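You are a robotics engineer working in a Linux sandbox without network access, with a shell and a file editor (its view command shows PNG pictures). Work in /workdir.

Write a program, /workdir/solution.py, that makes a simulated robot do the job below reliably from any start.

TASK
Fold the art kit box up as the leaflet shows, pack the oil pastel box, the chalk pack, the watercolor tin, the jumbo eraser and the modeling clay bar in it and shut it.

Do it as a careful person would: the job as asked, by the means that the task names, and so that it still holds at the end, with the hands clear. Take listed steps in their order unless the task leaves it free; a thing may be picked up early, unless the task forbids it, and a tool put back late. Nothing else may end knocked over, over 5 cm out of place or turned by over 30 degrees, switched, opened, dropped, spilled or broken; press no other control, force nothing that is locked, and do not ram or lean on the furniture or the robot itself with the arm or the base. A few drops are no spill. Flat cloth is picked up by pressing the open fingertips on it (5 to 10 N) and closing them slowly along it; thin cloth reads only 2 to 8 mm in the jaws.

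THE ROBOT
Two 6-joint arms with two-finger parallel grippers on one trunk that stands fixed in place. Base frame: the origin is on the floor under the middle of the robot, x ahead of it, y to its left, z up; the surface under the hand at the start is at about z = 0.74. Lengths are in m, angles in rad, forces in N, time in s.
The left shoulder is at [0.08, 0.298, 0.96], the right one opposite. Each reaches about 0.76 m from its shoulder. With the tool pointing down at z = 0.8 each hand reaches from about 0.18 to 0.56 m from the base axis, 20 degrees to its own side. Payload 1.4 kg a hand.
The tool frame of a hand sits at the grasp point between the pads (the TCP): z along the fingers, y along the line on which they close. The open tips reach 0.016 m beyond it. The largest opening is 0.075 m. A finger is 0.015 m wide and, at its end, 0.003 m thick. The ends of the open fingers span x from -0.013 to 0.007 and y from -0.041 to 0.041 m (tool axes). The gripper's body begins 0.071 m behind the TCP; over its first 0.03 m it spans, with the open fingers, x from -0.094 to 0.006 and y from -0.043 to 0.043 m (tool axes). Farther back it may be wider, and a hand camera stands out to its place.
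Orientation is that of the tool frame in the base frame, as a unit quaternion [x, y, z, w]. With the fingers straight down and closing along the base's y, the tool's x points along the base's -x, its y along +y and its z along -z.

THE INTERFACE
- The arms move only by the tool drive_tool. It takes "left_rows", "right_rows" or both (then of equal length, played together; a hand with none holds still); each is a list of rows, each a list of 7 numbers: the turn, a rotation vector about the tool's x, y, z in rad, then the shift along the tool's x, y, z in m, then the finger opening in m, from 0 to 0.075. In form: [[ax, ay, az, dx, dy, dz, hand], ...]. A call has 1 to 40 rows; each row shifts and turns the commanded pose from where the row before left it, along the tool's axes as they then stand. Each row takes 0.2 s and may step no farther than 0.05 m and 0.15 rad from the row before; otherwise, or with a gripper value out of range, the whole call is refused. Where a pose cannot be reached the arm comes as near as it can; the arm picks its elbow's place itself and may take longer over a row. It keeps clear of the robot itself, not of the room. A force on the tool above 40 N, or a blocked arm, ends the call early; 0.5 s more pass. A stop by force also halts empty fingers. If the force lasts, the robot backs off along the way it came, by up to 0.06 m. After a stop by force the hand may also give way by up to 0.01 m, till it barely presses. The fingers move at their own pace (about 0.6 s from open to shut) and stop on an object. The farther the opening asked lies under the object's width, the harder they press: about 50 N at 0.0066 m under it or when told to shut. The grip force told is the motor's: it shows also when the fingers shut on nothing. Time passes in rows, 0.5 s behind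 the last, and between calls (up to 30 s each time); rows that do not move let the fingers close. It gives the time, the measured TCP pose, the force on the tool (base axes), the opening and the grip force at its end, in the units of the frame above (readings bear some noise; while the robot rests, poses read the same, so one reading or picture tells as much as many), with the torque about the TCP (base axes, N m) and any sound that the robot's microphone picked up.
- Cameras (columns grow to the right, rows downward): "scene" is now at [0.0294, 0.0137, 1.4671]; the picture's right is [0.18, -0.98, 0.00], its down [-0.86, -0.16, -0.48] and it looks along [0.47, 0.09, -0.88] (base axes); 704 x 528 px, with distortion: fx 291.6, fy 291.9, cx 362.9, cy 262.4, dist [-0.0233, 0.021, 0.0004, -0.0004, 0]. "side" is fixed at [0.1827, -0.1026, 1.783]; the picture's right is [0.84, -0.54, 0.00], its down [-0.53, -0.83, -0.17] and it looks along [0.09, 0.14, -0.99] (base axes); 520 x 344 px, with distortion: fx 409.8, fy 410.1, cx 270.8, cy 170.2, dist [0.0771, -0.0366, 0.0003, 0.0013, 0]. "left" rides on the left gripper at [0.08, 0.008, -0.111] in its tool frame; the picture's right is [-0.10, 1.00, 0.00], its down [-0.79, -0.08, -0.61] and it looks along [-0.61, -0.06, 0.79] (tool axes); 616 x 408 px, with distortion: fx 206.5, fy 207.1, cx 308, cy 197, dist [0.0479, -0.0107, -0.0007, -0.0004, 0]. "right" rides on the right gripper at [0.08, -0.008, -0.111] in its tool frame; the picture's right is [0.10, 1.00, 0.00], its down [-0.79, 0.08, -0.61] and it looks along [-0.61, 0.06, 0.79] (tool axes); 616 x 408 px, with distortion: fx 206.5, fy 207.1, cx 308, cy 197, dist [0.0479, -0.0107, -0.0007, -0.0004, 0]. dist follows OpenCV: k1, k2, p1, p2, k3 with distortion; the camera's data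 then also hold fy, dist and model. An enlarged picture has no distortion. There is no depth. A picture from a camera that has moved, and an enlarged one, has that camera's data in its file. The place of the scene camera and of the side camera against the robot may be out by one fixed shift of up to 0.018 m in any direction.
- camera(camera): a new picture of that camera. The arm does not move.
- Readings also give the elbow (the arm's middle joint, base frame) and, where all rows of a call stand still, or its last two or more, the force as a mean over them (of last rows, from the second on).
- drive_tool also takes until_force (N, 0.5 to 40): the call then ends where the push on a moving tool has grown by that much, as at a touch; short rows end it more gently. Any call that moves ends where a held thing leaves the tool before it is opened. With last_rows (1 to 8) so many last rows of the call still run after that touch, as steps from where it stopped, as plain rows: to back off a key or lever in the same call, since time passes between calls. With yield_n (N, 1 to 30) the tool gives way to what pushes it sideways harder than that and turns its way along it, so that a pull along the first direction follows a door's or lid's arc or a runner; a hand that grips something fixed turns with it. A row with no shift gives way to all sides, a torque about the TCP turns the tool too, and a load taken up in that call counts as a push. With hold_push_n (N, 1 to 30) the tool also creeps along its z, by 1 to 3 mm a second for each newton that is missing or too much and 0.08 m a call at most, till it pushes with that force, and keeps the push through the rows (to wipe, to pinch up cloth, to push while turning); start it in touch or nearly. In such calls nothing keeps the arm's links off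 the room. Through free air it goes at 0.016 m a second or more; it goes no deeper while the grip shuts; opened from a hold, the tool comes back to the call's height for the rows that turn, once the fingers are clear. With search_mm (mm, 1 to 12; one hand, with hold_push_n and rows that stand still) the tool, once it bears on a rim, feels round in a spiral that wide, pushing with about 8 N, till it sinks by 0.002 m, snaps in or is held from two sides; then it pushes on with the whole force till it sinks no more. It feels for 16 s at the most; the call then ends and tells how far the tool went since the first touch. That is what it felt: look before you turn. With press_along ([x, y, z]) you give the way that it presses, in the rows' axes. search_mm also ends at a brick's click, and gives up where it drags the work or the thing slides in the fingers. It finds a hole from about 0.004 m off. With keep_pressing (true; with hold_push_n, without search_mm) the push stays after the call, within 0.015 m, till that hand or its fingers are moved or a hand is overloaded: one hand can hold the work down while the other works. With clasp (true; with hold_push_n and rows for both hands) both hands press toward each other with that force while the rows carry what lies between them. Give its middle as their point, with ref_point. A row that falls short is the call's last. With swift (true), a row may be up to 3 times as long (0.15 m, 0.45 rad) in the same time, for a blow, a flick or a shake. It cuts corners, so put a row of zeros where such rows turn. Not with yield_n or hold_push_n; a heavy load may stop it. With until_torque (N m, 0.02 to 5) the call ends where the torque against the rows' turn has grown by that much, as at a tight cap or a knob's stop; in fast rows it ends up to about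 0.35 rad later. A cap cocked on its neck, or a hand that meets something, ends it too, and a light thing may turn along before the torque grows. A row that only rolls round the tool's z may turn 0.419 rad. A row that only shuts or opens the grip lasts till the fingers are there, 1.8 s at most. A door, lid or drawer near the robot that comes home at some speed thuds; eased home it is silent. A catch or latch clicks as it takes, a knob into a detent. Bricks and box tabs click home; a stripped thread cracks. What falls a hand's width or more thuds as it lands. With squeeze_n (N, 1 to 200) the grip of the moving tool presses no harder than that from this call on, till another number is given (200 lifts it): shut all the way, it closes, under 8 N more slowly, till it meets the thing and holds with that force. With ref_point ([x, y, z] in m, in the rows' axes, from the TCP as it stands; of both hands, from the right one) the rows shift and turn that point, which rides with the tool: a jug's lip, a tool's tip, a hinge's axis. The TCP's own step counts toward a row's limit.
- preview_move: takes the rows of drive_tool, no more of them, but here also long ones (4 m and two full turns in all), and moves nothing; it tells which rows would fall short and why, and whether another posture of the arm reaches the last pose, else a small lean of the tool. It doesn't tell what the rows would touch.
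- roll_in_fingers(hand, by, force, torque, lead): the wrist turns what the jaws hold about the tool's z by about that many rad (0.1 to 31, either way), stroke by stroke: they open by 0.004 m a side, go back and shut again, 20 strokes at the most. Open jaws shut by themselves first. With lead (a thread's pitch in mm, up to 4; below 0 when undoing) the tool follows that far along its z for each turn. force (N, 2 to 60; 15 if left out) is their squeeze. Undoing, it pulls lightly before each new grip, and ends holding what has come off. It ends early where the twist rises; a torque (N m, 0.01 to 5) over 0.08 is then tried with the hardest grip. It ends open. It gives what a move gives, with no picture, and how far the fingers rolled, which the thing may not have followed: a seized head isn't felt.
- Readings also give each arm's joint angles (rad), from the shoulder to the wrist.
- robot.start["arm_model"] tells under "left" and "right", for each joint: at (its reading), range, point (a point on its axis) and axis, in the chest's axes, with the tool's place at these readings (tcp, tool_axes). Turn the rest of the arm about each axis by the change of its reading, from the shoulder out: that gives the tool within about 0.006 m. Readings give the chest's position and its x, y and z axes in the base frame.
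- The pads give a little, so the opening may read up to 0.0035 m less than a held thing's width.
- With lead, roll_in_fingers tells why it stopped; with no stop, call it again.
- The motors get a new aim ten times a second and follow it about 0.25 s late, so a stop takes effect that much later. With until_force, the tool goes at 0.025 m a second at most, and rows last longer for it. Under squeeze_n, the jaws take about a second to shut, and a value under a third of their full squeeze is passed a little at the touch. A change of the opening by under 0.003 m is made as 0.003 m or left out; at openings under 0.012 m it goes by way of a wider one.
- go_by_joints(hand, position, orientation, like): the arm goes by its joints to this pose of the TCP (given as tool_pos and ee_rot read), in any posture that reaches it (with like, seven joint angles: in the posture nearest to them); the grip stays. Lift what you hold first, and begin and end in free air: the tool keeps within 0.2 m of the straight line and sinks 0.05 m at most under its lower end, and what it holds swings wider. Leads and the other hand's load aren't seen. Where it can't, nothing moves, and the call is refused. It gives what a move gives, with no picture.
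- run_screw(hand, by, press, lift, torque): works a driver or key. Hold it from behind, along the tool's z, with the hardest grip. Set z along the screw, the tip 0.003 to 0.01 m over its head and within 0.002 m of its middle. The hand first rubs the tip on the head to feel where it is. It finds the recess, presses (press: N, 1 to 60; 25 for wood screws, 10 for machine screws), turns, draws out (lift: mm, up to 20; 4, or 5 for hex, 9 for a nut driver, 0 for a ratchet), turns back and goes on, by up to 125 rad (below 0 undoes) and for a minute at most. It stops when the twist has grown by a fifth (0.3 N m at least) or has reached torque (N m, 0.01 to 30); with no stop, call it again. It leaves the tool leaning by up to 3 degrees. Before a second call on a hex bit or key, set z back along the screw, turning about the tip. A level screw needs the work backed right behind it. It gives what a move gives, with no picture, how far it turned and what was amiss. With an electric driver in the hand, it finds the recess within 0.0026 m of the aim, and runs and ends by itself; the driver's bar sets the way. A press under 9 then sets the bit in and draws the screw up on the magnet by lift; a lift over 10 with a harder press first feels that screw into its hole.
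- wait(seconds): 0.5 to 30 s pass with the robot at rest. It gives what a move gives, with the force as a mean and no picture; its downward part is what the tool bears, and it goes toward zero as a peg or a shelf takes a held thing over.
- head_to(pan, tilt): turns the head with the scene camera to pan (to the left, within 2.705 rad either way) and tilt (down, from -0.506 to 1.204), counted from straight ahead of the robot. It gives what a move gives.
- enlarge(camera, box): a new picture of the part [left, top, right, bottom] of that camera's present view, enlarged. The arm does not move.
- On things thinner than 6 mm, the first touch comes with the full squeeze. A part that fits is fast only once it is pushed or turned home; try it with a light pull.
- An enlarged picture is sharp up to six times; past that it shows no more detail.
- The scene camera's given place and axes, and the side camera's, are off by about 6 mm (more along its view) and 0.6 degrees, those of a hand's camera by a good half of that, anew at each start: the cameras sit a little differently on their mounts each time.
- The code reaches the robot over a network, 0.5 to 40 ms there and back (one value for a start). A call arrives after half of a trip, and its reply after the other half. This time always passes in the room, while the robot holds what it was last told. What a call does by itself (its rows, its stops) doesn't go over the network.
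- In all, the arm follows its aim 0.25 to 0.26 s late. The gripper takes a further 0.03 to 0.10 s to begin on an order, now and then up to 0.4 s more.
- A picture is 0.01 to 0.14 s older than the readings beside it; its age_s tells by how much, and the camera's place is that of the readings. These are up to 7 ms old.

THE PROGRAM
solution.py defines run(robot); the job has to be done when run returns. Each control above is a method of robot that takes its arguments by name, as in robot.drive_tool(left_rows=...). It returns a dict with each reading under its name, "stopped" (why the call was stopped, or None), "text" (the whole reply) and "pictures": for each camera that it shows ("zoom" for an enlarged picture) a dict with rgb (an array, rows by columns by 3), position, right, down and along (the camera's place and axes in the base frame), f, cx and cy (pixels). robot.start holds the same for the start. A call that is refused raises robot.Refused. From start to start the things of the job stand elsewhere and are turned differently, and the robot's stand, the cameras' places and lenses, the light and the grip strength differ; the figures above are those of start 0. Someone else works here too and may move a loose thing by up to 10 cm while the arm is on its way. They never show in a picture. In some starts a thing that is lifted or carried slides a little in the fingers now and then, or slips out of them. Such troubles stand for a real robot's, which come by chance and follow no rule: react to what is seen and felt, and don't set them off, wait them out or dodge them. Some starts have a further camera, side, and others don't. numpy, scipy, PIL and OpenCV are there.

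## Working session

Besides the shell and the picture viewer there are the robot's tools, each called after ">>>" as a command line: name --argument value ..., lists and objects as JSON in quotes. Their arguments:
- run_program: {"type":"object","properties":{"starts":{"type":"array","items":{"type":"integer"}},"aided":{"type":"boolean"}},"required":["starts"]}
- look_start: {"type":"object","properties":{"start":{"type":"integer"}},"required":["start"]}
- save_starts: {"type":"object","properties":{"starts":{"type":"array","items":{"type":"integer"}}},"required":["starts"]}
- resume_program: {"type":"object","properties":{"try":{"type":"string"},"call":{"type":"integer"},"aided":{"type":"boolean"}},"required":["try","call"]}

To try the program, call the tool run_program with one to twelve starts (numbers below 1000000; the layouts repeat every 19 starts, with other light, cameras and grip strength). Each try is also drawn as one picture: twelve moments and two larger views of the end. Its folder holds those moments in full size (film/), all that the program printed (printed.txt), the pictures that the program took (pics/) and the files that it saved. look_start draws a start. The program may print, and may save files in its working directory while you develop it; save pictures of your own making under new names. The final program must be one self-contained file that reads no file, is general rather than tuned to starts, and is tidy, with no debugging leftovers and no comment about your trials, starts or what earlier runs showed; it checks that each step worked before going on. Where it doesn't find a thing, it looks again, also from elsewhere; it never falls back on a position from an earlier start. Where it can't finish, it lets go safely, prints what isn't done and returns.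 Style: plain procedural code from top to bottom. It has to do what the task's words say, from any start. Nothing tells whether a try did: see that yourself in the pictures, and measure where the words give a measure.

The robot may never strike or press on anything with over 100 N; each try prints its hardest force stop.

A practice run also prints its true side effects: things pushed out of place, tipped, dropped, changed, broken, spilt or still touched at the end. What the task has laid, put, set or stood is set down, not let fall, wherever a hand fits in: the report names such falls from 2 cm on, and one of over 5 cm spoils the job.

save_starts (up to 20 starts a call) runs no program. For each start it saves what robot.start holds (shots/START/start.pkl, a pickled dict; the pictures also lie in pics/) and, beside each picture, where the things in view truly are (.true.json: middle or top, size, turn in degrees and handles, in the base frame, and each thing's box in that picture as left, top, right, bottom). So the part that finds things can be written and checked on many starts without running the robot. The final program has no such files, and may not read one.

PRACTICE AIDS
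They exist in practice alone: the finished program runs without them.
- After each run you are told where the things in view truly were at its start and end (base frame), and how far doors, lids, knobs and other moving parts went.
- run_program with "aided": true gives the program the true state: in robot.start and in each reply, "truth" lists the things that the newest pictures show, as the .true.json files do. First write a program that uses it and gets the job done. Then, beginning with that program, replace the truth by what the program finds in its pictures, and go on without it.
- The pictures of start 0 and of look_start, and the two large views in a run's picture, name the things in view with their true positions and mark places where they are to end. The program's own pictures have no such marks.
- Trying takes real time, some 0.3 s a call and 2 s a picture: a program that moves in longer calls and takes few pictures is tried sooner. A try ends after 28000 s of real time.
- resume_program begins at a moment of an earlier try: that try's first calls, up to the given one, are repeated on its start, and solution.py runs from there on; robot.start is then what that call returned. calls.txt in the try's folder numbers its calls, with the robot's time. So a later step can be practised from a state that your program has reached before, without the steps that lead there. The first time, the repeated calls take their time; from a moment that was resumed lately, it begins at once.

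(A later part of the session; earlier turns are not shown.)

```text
truly, at the start (base frame, m): art kit box middle [0.488, -0.094, 0.741], turned 153.0 degrees; oil pastel box middle [0.667, 0.253, 0.754], turned -80.0 degrees; art kit box inside top [0.488, -0.095, 0.743], turned 153.0 degrees; chalk pack middle [0.588, 0.254, 0.755], turned -84.0 degrees; watercolor tin middle [0.517, 0.233, 0.753], turned -80.0 degrees; jumbo eraser middle [0.452, 0.236, 0.754], turned -84.0 degrees; modeling clay bar middle [0.396, 0.216, 0.755], turned -80.0 degrees; art kit box right back ear middle [0.312, -0.137, 0.741], turned to 0.0 degrees (shut 90.0, open 0.0); art kit box right side middle [0.365, -0.032, 0.741], turned to 0.0 degrees (shut 90.0, open 0.0); art kit box right front ear middle [0.417, 0.073, 0.741], turned to -0.0 degrees (shut 90.0, open 0.0); supplies mat middle [0.537, 0.241, 0.742], turned -82.0 degrees; art kit box right lid wing middle [0.269, -0.247, 0.741], turned to 0.0 degrees (shut 90.0, open 0.0); art kit box back wall middle [0.436, -0.2, 0.741], turned to -0.0 degrees (shut 90.0, open 0.0); art kit box lid middle [0.385, -0.301, 0.741], turned to -0.0 degrees (shut 90.0, open 0.0); art kit box inner wall middle [0.568, 0.065, 0.741], turned to -0.0 degrees (shut 90.0, open 0.0); art kit box wall top middle [0.555, 0.039, 0.741], turned to -0.0 degrees (shut 90.0, open 0.0)
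truly, at the end (base frame, m): art kit box middle [0.411, -0.098, 0.741], turned 171.0 degrees; oil pastel box middle [0.667, 0.253, 0.754], turned -80.0 degrees; art kit box inside top [0.41, -0.1, 0.743], turned 171.0 degrees; chalk pack middle [0.443, -0.118, 0.753], turned -9.0 degrees; watercolor tin middle [0.452, -0.067, 0.751], turned -9.0 degrees; jumbo eraser middle [0.359, -0.046, 0.752], turned 171.0 degrees; modeling clay bar middle [0.407, 0.209, 0.755], turned -82.0 degrees; art kit box right front ear middle [0.298, 0.031, 0.768], turned to -42.3 degrees (shut 90.0, open 0.0); art kit box inner wall middle [0.439, 0.077, 0.742], turned to -0.0 degrees (shut 90.0, open 0.0); art kit box wall top middle [0.434, 0.048, 0.742], turned to -0.0 degrees (shut 90.0, open 0.0); art kit box lid flap middle [0.356, -0.434, 0.741], turned to 0.0 degrees (shut 90.0, open 0.0); art kit box front wall middle [0.429, 0.018, 0.742], turned to 0.0 degrees (shut 90.0, open 0.0); art kit box right side middle [0.3, -0.081, 0.768], turned to 88.6 degrees (shut 90.0, open 0.0); supplies mat middle [0.537, 0.241, 0.742], turned -82.0 degrees; art kit box lid middle [0.374, -0.327, 0.742], turned to -0.1 degrees (shut 90.0, open 0.0); art kit box right lid wing middle [0.247, -0.31, 0.742], turned to -0.0 degrees (shut 90.0, open 0.0)
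truly, parts that move: art kit box right back ear turns from 90 (shut) to 0 (open) degrees: 0 at the start, -77.1 to 0 on the way, -42.3 at the end; art kit box right side turns from 90 (shut) to 0 (open) degrees: 0 at the start, 0 to 160.6 on the way, 88.6 at the end; art kit box right front ear turns from 90 (shut) to 0 (open) degrees: -0 at the start, -77.1 to -0 on the way, -42.3 at the end; art kit box right lid wing turns from 90 (shut) to 0 (open) degrees: 0 at the start, 0 to 0 on the way, -0 at the end; art kit box back wall turns from 90 (shut) to 0 (open) degrees: -0 at the start, -0 to 0.1 on the way, 0 at the end; art kit box lid turns from 90 (shut) to 0 (open) degrees: -0 at the start, -0.1 to -0 on the way, -0.1 at the end; art kit box inner wall turns from 90 (shut) to 0 (open) degrees: -0 at the start, -0 to -0 on the way, -0 at the end; art kit box wall top turns from 90 (shut) to 0 (open) degrees: -0 at the start, -0 to -0 on the way, -0 at the end
solution.py:68: RuntimeWarning: invalid value encountered in divide
  return np.asarray(v, float) / np.linalg.norm(v, axis=-1, keepdims=True)

start 15: the program ran to its end; ended at 579 s after 332 calls; force stops 0; side effects: none; picture: runs/105_start15/film.png
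truly, at the start (base frame, m): art kit box middle [0.485, -0.25, 0.741], turned 165.0 degrees; oil pastel box middle [0.617, 0.118, 0.754], turned -87.0 degrees; art kit box inside top [0.485, -0.252, 0.743], turned 165.0 degrees; chalk pack middle [0.539, 0.129, 0.755], turned -91.0 degrees; watercolor tin middle [0.466, 0.117, 0.753], turned -87.0 degrees; jumbo eraser middle [0.402, 0.128, 0.754], turned -91.0 degrees; modeling clay bar middle [0.344, 0.115, 0.755], turned -87.0 degrees; art kit box right side middle [0.352, -0.216, 0.741], turned to 0.0 degrees (shut 90.0, open 0.0); art kit box right front ear middle [0.381, -0.102, 0.741], turned to -0.0 degrees (shut 90.0, open 0.0); art kit box right back ear middle [0.322, -0.329, 0.741], turned to 0.0 degrees (shut 90.0, open 0.0); art kit box front wall middle [0.515, -0.136, 0.741], turned to -0.0 degrees (shut 90.0, open 0.0); art kit box wall top middle [0.523, -0.107, 0.741], turned to -0.0 degrees (shut 90.0, open 0.0); art kit box inner wall middle [0.53, -0.079, 0.741], turned to -0.0 degrees (shut 90.0, open 0.0); art kit box back wall middle [0.455, -0.365, 0.741], turned to -0.0 degrees (shut 90.0, open 0.0); art kit box right lid wing middle [0.302, -0.445, 0.741], turned to 0.0 degrees (shut 90.0, open 0.0); supplies mat middle [0.487, 0.123, 0.742], turned -89.0 degrees
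truly, at the end (base frame, m): art kit box middle [0.407, -0.21, 0.741], turned 167.0 degrees; oil pastel box middle [0.616, 0.118, 0.754], turned -87.0 degrees; art kit box inside top [0.406, -0.212, 0.743], turned 167.0 degrees; chalk pack middle [0.538, 0.129, 0.755], turned -91.0 degrees; watercolor tin middle [0.462, 0.117, 0.753], turned -88.0 degrees; jumbo eraser middle [0.363, -0.152, 0.752], turned -14.0 degrees; modeling clay bar middle [0.414, -0.276, 0.753], turned 166.0 degrees; art kit box lid flap middle [0.328, -0.541, 0.741], turned to 0.0 degrees (shut 90.0, open 0.0); art kit box lid middle [0.353, -0.435, 0.742], turned to -0.0 degrees (shut 90.0, open 0.0); art kit box right lid wing middle [0.228, -0.409, 0.742], turned to 0.0 degrees (shut 90.0, open 0.0); art kit box left lid wing middle [0.477, -0.468, 0.742], turned to 0.1 degrees (shut 90.0, open 0.0); art kit box back wall middle [0.379, -0.325, 0.742], turned to 0.0 degrees (shut 90.0, open 0.0); supplies mat middle [0.486, 0.123, 0.742], turned -89.0 degrees; art kit box right back ear middle [0.245, -0.292, 0.742], turned to 0.1 degrees (shut 90.0, open 0.0); art kit box left back ear middle [0.514, -0.356, 0.742], turned to 0.1 degrees (shut 90.0, open 0.0); art kit box right side middle [0.272, -0.178, 0.742], turned to 0.1 degrees (shut 90.0, open 0.0)
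truly, parts that move: art kit box right side turns from 90 (shut) to 0 (open) degrees: 0 at the start, 0 to 7.2 on the way, 0.1 at the end; art kit box right front ear turns from 90 (shut) to 0 (open) degrees: -0 at the start, -0 to -0 on the way, -0 at the end; art kit box right back ear turns from 90 (shut) to 0 (open) degrees: 0 at the start, 0 to 0.1 on the way, 0.1 at the end; art kit box front wall turns from 90 (shut) to 0 (open) degrees: -0 at the start, -0 to 0.1 on the way, 0 at the end; art kit box wall top turns from 90 (shut) to 0 (open) degrees: -0 at the start, -0 to -0 on the way, 0 at the end; art kit box inner wall turns from 90 (shut) to 0 (open) degrees: -0 at the start, -0 to -0 on the way, -0 at the end; art kit box back wall turns from 90 (shut) to 0 (open) degrees: -0 at the start, -0 to -0 on the way, 0 at the end; art kit box right lid wing turns from 90 (shut) to 0 (open) degrees: 0 at the start, 0 to 0 on the way, 0 at the end

start 14: the program ran to its end; ended at 385 s after 208 calls; force stops 0; side effects: none; picture: runs/105_start14/film.png
truly, at the start (base frame, m): art kit box middle [0.419, -0.046, 0.741], turned 173.0 degrees; oil pastel box middle [0.624, 0.254, 0.754], turned -84.0 degrees; art kit box inside top [0.418, -0.048, 0.743], turned 173.0 degrees; chalk pack middle [0.546, 0.26, 0.755], turned -88.0 degrees; watercolor tin middle [0.474, 0.242, 0.753], turned -84.0 degrees; jumbo eraser middle [0.409, 0.25, 0.754], turned -88.0 degrees; modeling clay bar middle [0.352, 0.233, 0.755], turned -84.0 degrees; art kit box right side middle [0.282, -0.028, 0.741], turned to 0.0 degrees (shut 90.0, open 0.0); art kit box right back ear middle [0.267, -0.145, 0.741], turned to 0.0 degrees (shut 90.0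, open 0.0); art kit box right front ear middle [0.297, 0.088, 0.741], turned to -0.0 degrees (shut 90.0, open 0.0); art kit box back wall middle [0.403, -0.163, 0.741], turned to -0.0 degrees (shut 90.0, open 0.0); art kit box front wall middle [0.434, 0.071, 0.741], turned to -0.0 degrees (shut 90.0, open 0.0); art kit box right lid wing middle [0.262, -0.262, 0.741], turned to 0.0 degrees (shut 90.0, open 0.0); art kit box wall top middle [0.438, 0.101, 0.741], turned to -0.0 degrees (shut 90.0, open 0.0); art kit box inner wall middle [0.442, 0.13, 0.741], turned to -0.0 degrees (shut 90.0, open 0.0); supplies mat middle [0.494, 0.25, 0.742], turned -86.0 degrees
truly, at the end (base frame, m): art kit box middle [0.41, -0.082, 0.741], turned 170.0 degrees; oil pastel box middle [0.346, -0.098, 0.752], turned -99.0 degrees; art kit box inside top [0.41, -0.084, 0.743], turned 170.0 degrees; chalk pack middle [0.442, -0.097, 0.753], turned -12.0 degrees; watercolor tin middle [0.448, -0.047, 0.751], turned 171.0 degrees; jumbo eraser middle [0.359, -0.026, 0.752], turned 170.0 degrees; modeling clay bar middle [0.421, -0.141, 0.753], turned -9.0 degrees; art kit box lid flap middle [0.353, -0.417, 0.741], turned to 0.0 degrees (shut 90.0, open 0.0); supplies mat middle [0.492, 0.25, 0.742], turned -86.0 degrees; art kit box lid middle [0.371, -0.31, 0.742], turned to -0.0 degrees (shut 90.0, open 0.0); art kit box left lid wing middle [0.497, -0.335, 0.742], turned to 0.1 degrees (shut 90.0, open 0.0); art kit box right lid wing middle [0.245, -0.292, 0.742], turned to 0.0 degrees (shut 90.0, open 0.0); art kit box right front ear middle [0.301, 0.048, 0.769], turned to -41.5 degrees (shut 90.0, open 0.0); art kit box inner wall middle [0.44, 0.093, 0.742], turned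 to -0.0 degrees (shut 90.0, open 0.0); art kit box wall top middle [0.435, 0.064, 0.742], turned to -0.0 degrees (shut 90.0, open 0.0); art kit box back wall middle [0.39, -0.199, 0.742], turned to 0.0 degrees (shut 90.0, open 0.0)
truly, parts that move: art kit box right side turns from 90 (shut) to 0 (open) degrees: 0 at the start, 0 to 160.3 on the way, 93.5 at the end; art kit box right back ear turns from 90 (shut) to 0 (open) degrees: 0 at the start, -76.1 to 0.1 on the way, -41.5 at the end; art kit box right front ear turns from 90 (shut) to 0 (open) degrees: -0 at the start, -76.1 to -0 on the way, -41.5 at the end; art kit box back wall turns from 90 (shut) to 0 (open) degrees: -0 at the start, -0 to 0.1 on the way, 0 at the end; art kit box front wall turns from 90 (shut) to 0 (open) degrees: -0 at the start, -0 to 0.1 on the way, 0.1 at the end; art kit box right lid wing turns from 90 (shut) to 0 (open) degrees: 0 at the start, 0 to 0 on the way, 0 at the end; art kit box wall top turns from 90 (shut) to 0 (open) degrees: -0 at the start, -0 to -0 on the way, -0 at the end; art kit box inner wall turns from 90 (shut) to 0 (open) degrees: -0 at the start, -0 to -0 on the way, -0 at the end

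start 13: the program ran to its end; ended at 585 s after 312 calls; force stops 0; side effects: none; picture: runs/105_start13/film.png
truly, at the start (base frame, m): art kit box middle [0.474, -0.145, 0.741], turned 158.0 degrees; oil pastel box middle [0.597, 0.165, 0.754], turned -96.0 degrees; art kit box inside top [0.474, -0.147, 0.743], turned 158.0 degrees; chalk pack middle [0.521, 0.188, 0.755], turned -100.0 degrees; watercolor tin middle [0.447, 0.186, 0.753], turned -96.0 degrees; jumbo eraser middle [0.386, 0.207, 0.754], turned -100.0 degrees; modeling clay bar middle [0.327, 0.203, 0.755], turned -96.0 degrees; art kit box right side middle [0.346, -0.094, 0.741], turned to 0.0 degrees (shut 90.0, open 0.0); art kit box right back ear middle [0.303, -0.204, 0.741], turned to 0.0 degrees (shut 90.0, open 0.0); art kit box right front ear middle [0.39, 0.015, 0.741], turned to -0.0 degrees (shut 90.0, open 0.0); art kit box right lid wing middle [0.269, -0.316, 0.741], turned to 0.0 degrees (shut 90.0, open 0.0); art kit box back wall middle [0.43, -0.255, 0.741], turned to -0.0 degrees (shut 90.0, open 0.0); art kit box front wall middle [0.518, -0.036, 0.741], turned to -0.0 degrees (shut 90.0, open 0.0); art kit box wall top middle [0.529, -0.008, 0.741], turned to -0.0 degrees (shut 90.0, open 0.0); art kit box inner wall middle [0.54, 0.019, 0.741], turned to -0.0 degrees (shut 90.0, open 0.0); art kit box lid middle [0.389, -0.36, 0.741], turned to 0.0 degrees (shut 90.0, open 0.0)
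truly, at the end (base frame, m): art kit box middle [0.426, -0.128, 0.741], turned 169.0 degrees; oil pastel box middle [0.596, 0.165, 0.754], turned -96.0 degrees; art kit box inside top [0.426, -0.129, 0.743], turned 169.0 degrees; chalk pack middle [0.405, 0.208, 0.755], turned -103.0 degrees; watercolor tin middle [0.469, -0.096, 0.751], turned -11.0 degrees; jumbo eraser middle [0.379, -0.072, 0.752], turned -11.0 degrees; modeling clay bar middle [0.427, -0.192, 0.753], turned 169.0 degrees; art kit box lid flap middle [0.362, -0.461, 0.741], turned to 0.0 degrees (shut 90.0, open 0.0); art kit box lid middle [0.383, -0.355, 0.742], turned to -0.0 degrees (shut 90.0, open 0.0); supplies mat middle [0.468, 0.189, 0.742], turned -98.0 degrees; art kit box right lid wing middle [0.257, -0.334, 0.742], turned to 0.0 degrees (shut 90.0, open 0.0); art kit box left lid wing middle [0.508, -0.382, 0.742], turned to 0.1 degrees (shut 90.0, open 0.0); art kit box right front ear middle [0.321, 0.006, 0.769], turned to -37.6 degrees (shut 90.0, open 0.0); art kit box back wall middle [0.404, -0.244, 0.742], turned to 0.0 degrees (shut 90.0, open 0.0); art kit box right back ear middle [0.279, -0.213, 0.769], turned to -37.5 degrees (shut 90.0, open 0.0); art kit box inner wall middle [0.46, 0.047, 0.742], turned to -0.0 degrees (shut 90.0, open 0.0)
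truly, parts that move: art kit box right side turns from 90 (shut) to 0 (open) degrees: 0 at the start, 0 to 159.4 on the way, 92.2 at the end; art kit box right back ear turns from 90 (shut) to 0 (open) degrees: 0 at the start, -73 to 0.1 on the way, -37.5 at the end; art kit box right front ear turns from 90 (shut) to 0 (open) degrees: -0 at the start, -73.1 to 0.1 on the way, -37.6 at the end; art kit box right lid wing turns from 90 (shut) to 0 (open) degrees: 0 at the start, 0 to 0 on the way, 0 at the end; art kit box back wall turns from 90 (shut) to 0 (open) degrees: -0 at the start, -0.1 to 0.1 on the way, 0 at the end; art kit box front wall turns from 90 (shut) to 0 (open) degrees: -0 at the start, -0 to 0.1 on the way, 0.1 at the end; art kit box wall top turns from 90 (shut) to 0 (open) degrees: -0 at the start, -0 to -0 on the way, -0 at the end; art kit box inner wall turns from 90 (shut) to 0 (open) degrees: -0 at the start, -0 to -0 on the way, -0 at the end

start 3: the program ran to its end; ended at 579 s after 294 calls; force stops 0; side effects: none; picture: runs/105_start3/film.png
truly, at the start (base frame, m): art kit box middle [0.478, -0.107, 0.741], turned 166.0 degrees; oil pastel box middle [0.364, 0.246, 0.754], turned 126.0 degrees; art kit box inside top [0.478, -0.109, 0.743], turned 166.0 degrees; chalk pack middle [0.435, 0.279, 0.755], turned 122.0 degrees; watercolor tin middle [0.489, 0.33, 0.753], turned 126.0 degrees; jumbo eraser middle [0.549, 0.356, 0.754], turned 122.0 degrees; modeling clay bar middle [0.59, 0.398, 0.755], turned 126.0 degrees; art kit box right side middle [0.344, -0.074, 0.741], turned to 0.0 degrees (shut 90.0, open 0.0); art kit box right front ear middle [0.372, 0.04, 0.741], turned to -0.0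 degrees (shut 90.0, open 0.0); art kit box right back ear middle [0.316, -0.188, 0.741], turned to 0.0 degrees (shut 90.0, open 0.0); supplies mat middle [0.475, 0.313, 0.742], turned 124.0 degrees; art kit box front wall middle [0.506, 0.008, 0.741], turned to -0.0 degrees (shut 90.0, open 0.0); art kit box back wall middle [0.45, -0.222, 0.741], turned to -0.0 degrees (shut 90.0, open 0.0); art kit box right lid wing middle [0.298, -0.305, 0.741], turned to 0.0 degrees (shut 90.0, open 0.0); art kit box wall top middle [0.513, 0.037, 0.741], turned to -0.0 degrees (shut 90.0, open 0.0); art kit box inner wall middle [0.52, 0.065, 0.741], turned to -0.0 degrees (shut 90.0, open 0.0)
truly, at the end (base frame, m): art kit box middle [0.421, -0.109, 0.741], turned 175.0 degrees; oil pastel box middle [0.363, -0.127, 0.752], turned 86.0 degrees; art kit box inside top [0.421, -0.11, 0.743], turned 175.0 degrees; chalk pack middle [0.458, -0.125, 0.753], turned 175.0 degrees; watercolor tin middle [0.463, -0.071, 0.751], turned 176.0 degrees; jumbo eraser middle [0.377, -0.056, 0.752], turned 176.0 degrees; modeling clay bar middle [0.486, 0.328, 0.759], turned 123.0 degrees; art kit box lid flap middle [0.393, -0.447, 0.741], turned to 0.0 degrees (shut 90.0, open 0.0); supplies mat middle [0.469, 0.31, 0.742], turned 124.0 degrees; art kit box lid middle [0.402, -0.339, 0.742], turned to -0.0 degrees (shut 90.0, open 0.0); art kit box right lid wing middle [0.274, -0.332, 0.742], turned to 0.0 degrees (shut 90.0, open 0.0); art kit box inner wall middle [0.435, 0.068, 0.742], turned to 0.0 degrees (shut 90.0, open 0.0); art kit box left lid wing middle [0.529, -0.353, 0.742], turned to 0.0 degrees (shut 90.0, open 0.0); art kit box wall top middle [0.433, 0.039, 0.742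], turned to 0.0 degrees (shut 90.0, open 0.0); art kit box right front ear middle [0.293, 0.02, 0.747], turned to 0.1 degrees (shut 90.0, open 0.0); art kit box back wall middle [0.411, -0.227, 0.741], turned to 0.0 degrees (shut 90.0, open 0.0)
truly, parts that move: art kit box right side turns from 90 (shut) to 0 (open) degrees: 0 at the start, -0.3 to 30.7 on the way, 11.6 at the end; art kit box right front ear turns from 90 (shut) to 0 (open) degrees: -0 at the start, -0 to 0.1 on the way, 0.1 at the end; art kit box right back ear turns from 90 (shut) to 0 (open) degrees: 0 at the start, 0 to 0.1 on the way, 0.1 at the end; art kit box front wall turns from 90 (shut) to 0 (open) degrees: -0 at the start, -0 to 0.1 on the way, 0.1 at the end; art kit box back wall turns from 90 (shut) to 0 (open) degrees: -0 at the start, -0.2 to 0.1 on the way, 0 at the end; art kit box right lid wing turns from 90 (shut) to 0 (open) degrees: 0 at the start, 0 to 0 on the way, 0 at the end; art kit box wall top turns from 90 (shut) to 0 (open) degrees: -0 at the start, -0 to -0 on the way, 0 at the end; art kit box inner wall turns from 90 (shut) to 0 (open) degrees: -0 at the start, -0 to -0 on the way, 0 at the end

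start 10: the program ran to its end; ended at 579 s after 309 calls; force stops 0; side effects: none; picture: runs/105_start10/film.png
truly, at the start (base frame, m): art kit box middle [0.347, -0.227, 0.741], turned 155.0 degrees; oil pastel box middle [0.243, 0.096, 0.754], turned 93.0 degrees; art kit box inside top [0.346, -0.229, 0.743], turned 155.0 degrees; chalk pack middle [0.321, 0.084, 0.755], turned 89.0 degrees; watercolor tin middle [0.394, 0.097, 0.753], turned 93.0 degrees; jumbo eraser middle [0.458, 0.086, 0.754], turned 89.0 degrees; modeling clay bar middle [0.516, 0.098, 0.755], turned 93.0 degrees; supplies mat middle [0.373, 0.091, 0.742], turned 91.0 degrees; art kit box front wall middle [0.398, -0.12, 0.741], turned to -0.0 degrees (shut 90.0, open 0.0); art kit box right side middle [0.222, -0.168, 0.741], turned to 0.0 degrees (shut 90.0, open 0.0); art kit box back wall middle [0.296, -0.334, 0.741], turned to -0.0 degrees (shut 90.0, open 0.0); art kit box wall top middle [0.41, -0.093, 0.741], turned to -0.0 degrees (shut 90.0, open 0.0); art kit box left side middle [0.472, -0.286, 0.741], turned to 0.0 degrees (shut 90.0, open 0.0); art kit box right front ear middle [0.273, -0.062, 0.741], turned to -0.0 degrees (shut 90.0, open 0.0); art kit box right back ear middle [0.172, -0.274, 0.741], turned to 0.0 degrees (shut 90.0, open 0.0); art kit box inner wall middle [0.423, -0.067, 0.741], turned to -0.0 degrees (shut 90.0, open 0.0)
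truly, at the end (base frame, m): art kit box middle [0.392, -0.226, 0.741], turned -172.0 degrees; oil pastel box middle [0.333, -0.263, 0.752], turned -83.0 degrees; art kit box inside top [0.392, -0.227, 0.743], turned -172.0 degrees; chalk pack middle [0.426, -0.238, 0.753], turned 7.0 degrees; watercolor tin middle [0.417, -0.185, 0.751], turned 7.0 degrees; jumbo eraser middle [0.328, -0.191, 0.756], turned 7.0 degrees; modeling clay bar middle [0.512, 0.099, 0.755], turned 92.0 degrees; art kit box right lid wing middle [0.296, -0.475, 0.742], turned to 0.1 degrees (shut 90.0, open 0.0); art kit box right back ear middle [0.279, -0.354, 0.768], turned to -35.9 degrees (shut 90.0, open 0.0); art kit box lid middle [0.422, -0.455, 0.741], turned to -0.0 degrees (shut 90.0, open 0.0); art kit box lid flap middle [0.437, -0.562, 0.742], turned to 0.0 degrees (shut 90.0, open 0.0); art kit box back wall middle [0.407, -0.343, 0.741], turned to 0.0 degrees (shut 90.0, open 0.0); supplies mat middle [0.37, 0.091, 0.742], turned 91.0 degrees; art kit box left lid wing middle [0.549, -0.441, 0.742], turned to 0.0 degrees (shut 90.0, open 0.0); art kit box right side middle [0.281, -0.24, 0.768], turned to 90.7 degrees (shut 90.0, open 0.0); art kit box left back ear middle [0.537, -0.317, 0.768], turned to -42.8 degrees (shut 90.0, open 0.0)
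truly, parts that move: art kit box front wall turns from 90 (shut) to 0 (open) degrees: -0 at the start, -0 to 0.1 on the way, 0 at the end; art kit box right side turns from 90 (shut) to 0 (open) degrees: 0 at the start, 0 to 158 on the way, 90.7 at the end; art kit box back wall turns from 90 (shut) to 0 (open) degrees: -0 at the start, -0.2 to 0.2 on the way, 0 at the end; art kit box wall top turns from 90 (shut) to 0 (open) degrees: -0 at the start, -0 to -0 on the way, -0 at the end; art kit box left side turns from 90 (shut) to 0 (open) degrees: 0 at the start, 0 to 160.8 on the way, 89.7 at the end; art kit box right front ear turns from 90 (shut) to 0 (open) degrees: -0 at the start, -69.1 to 0.1 on the way, -37.9 at the end; art kit box right back ear turns from 90 (shut) to 0 (open) degrees: 0 at the start, -65.1 to 0.1 on the way, -35.9 at the end; art kit box inner wall turns from 90 (shut) to 0 (open) degrees: -0 at the start, -0 to -0 on the way, -0 at the end
```

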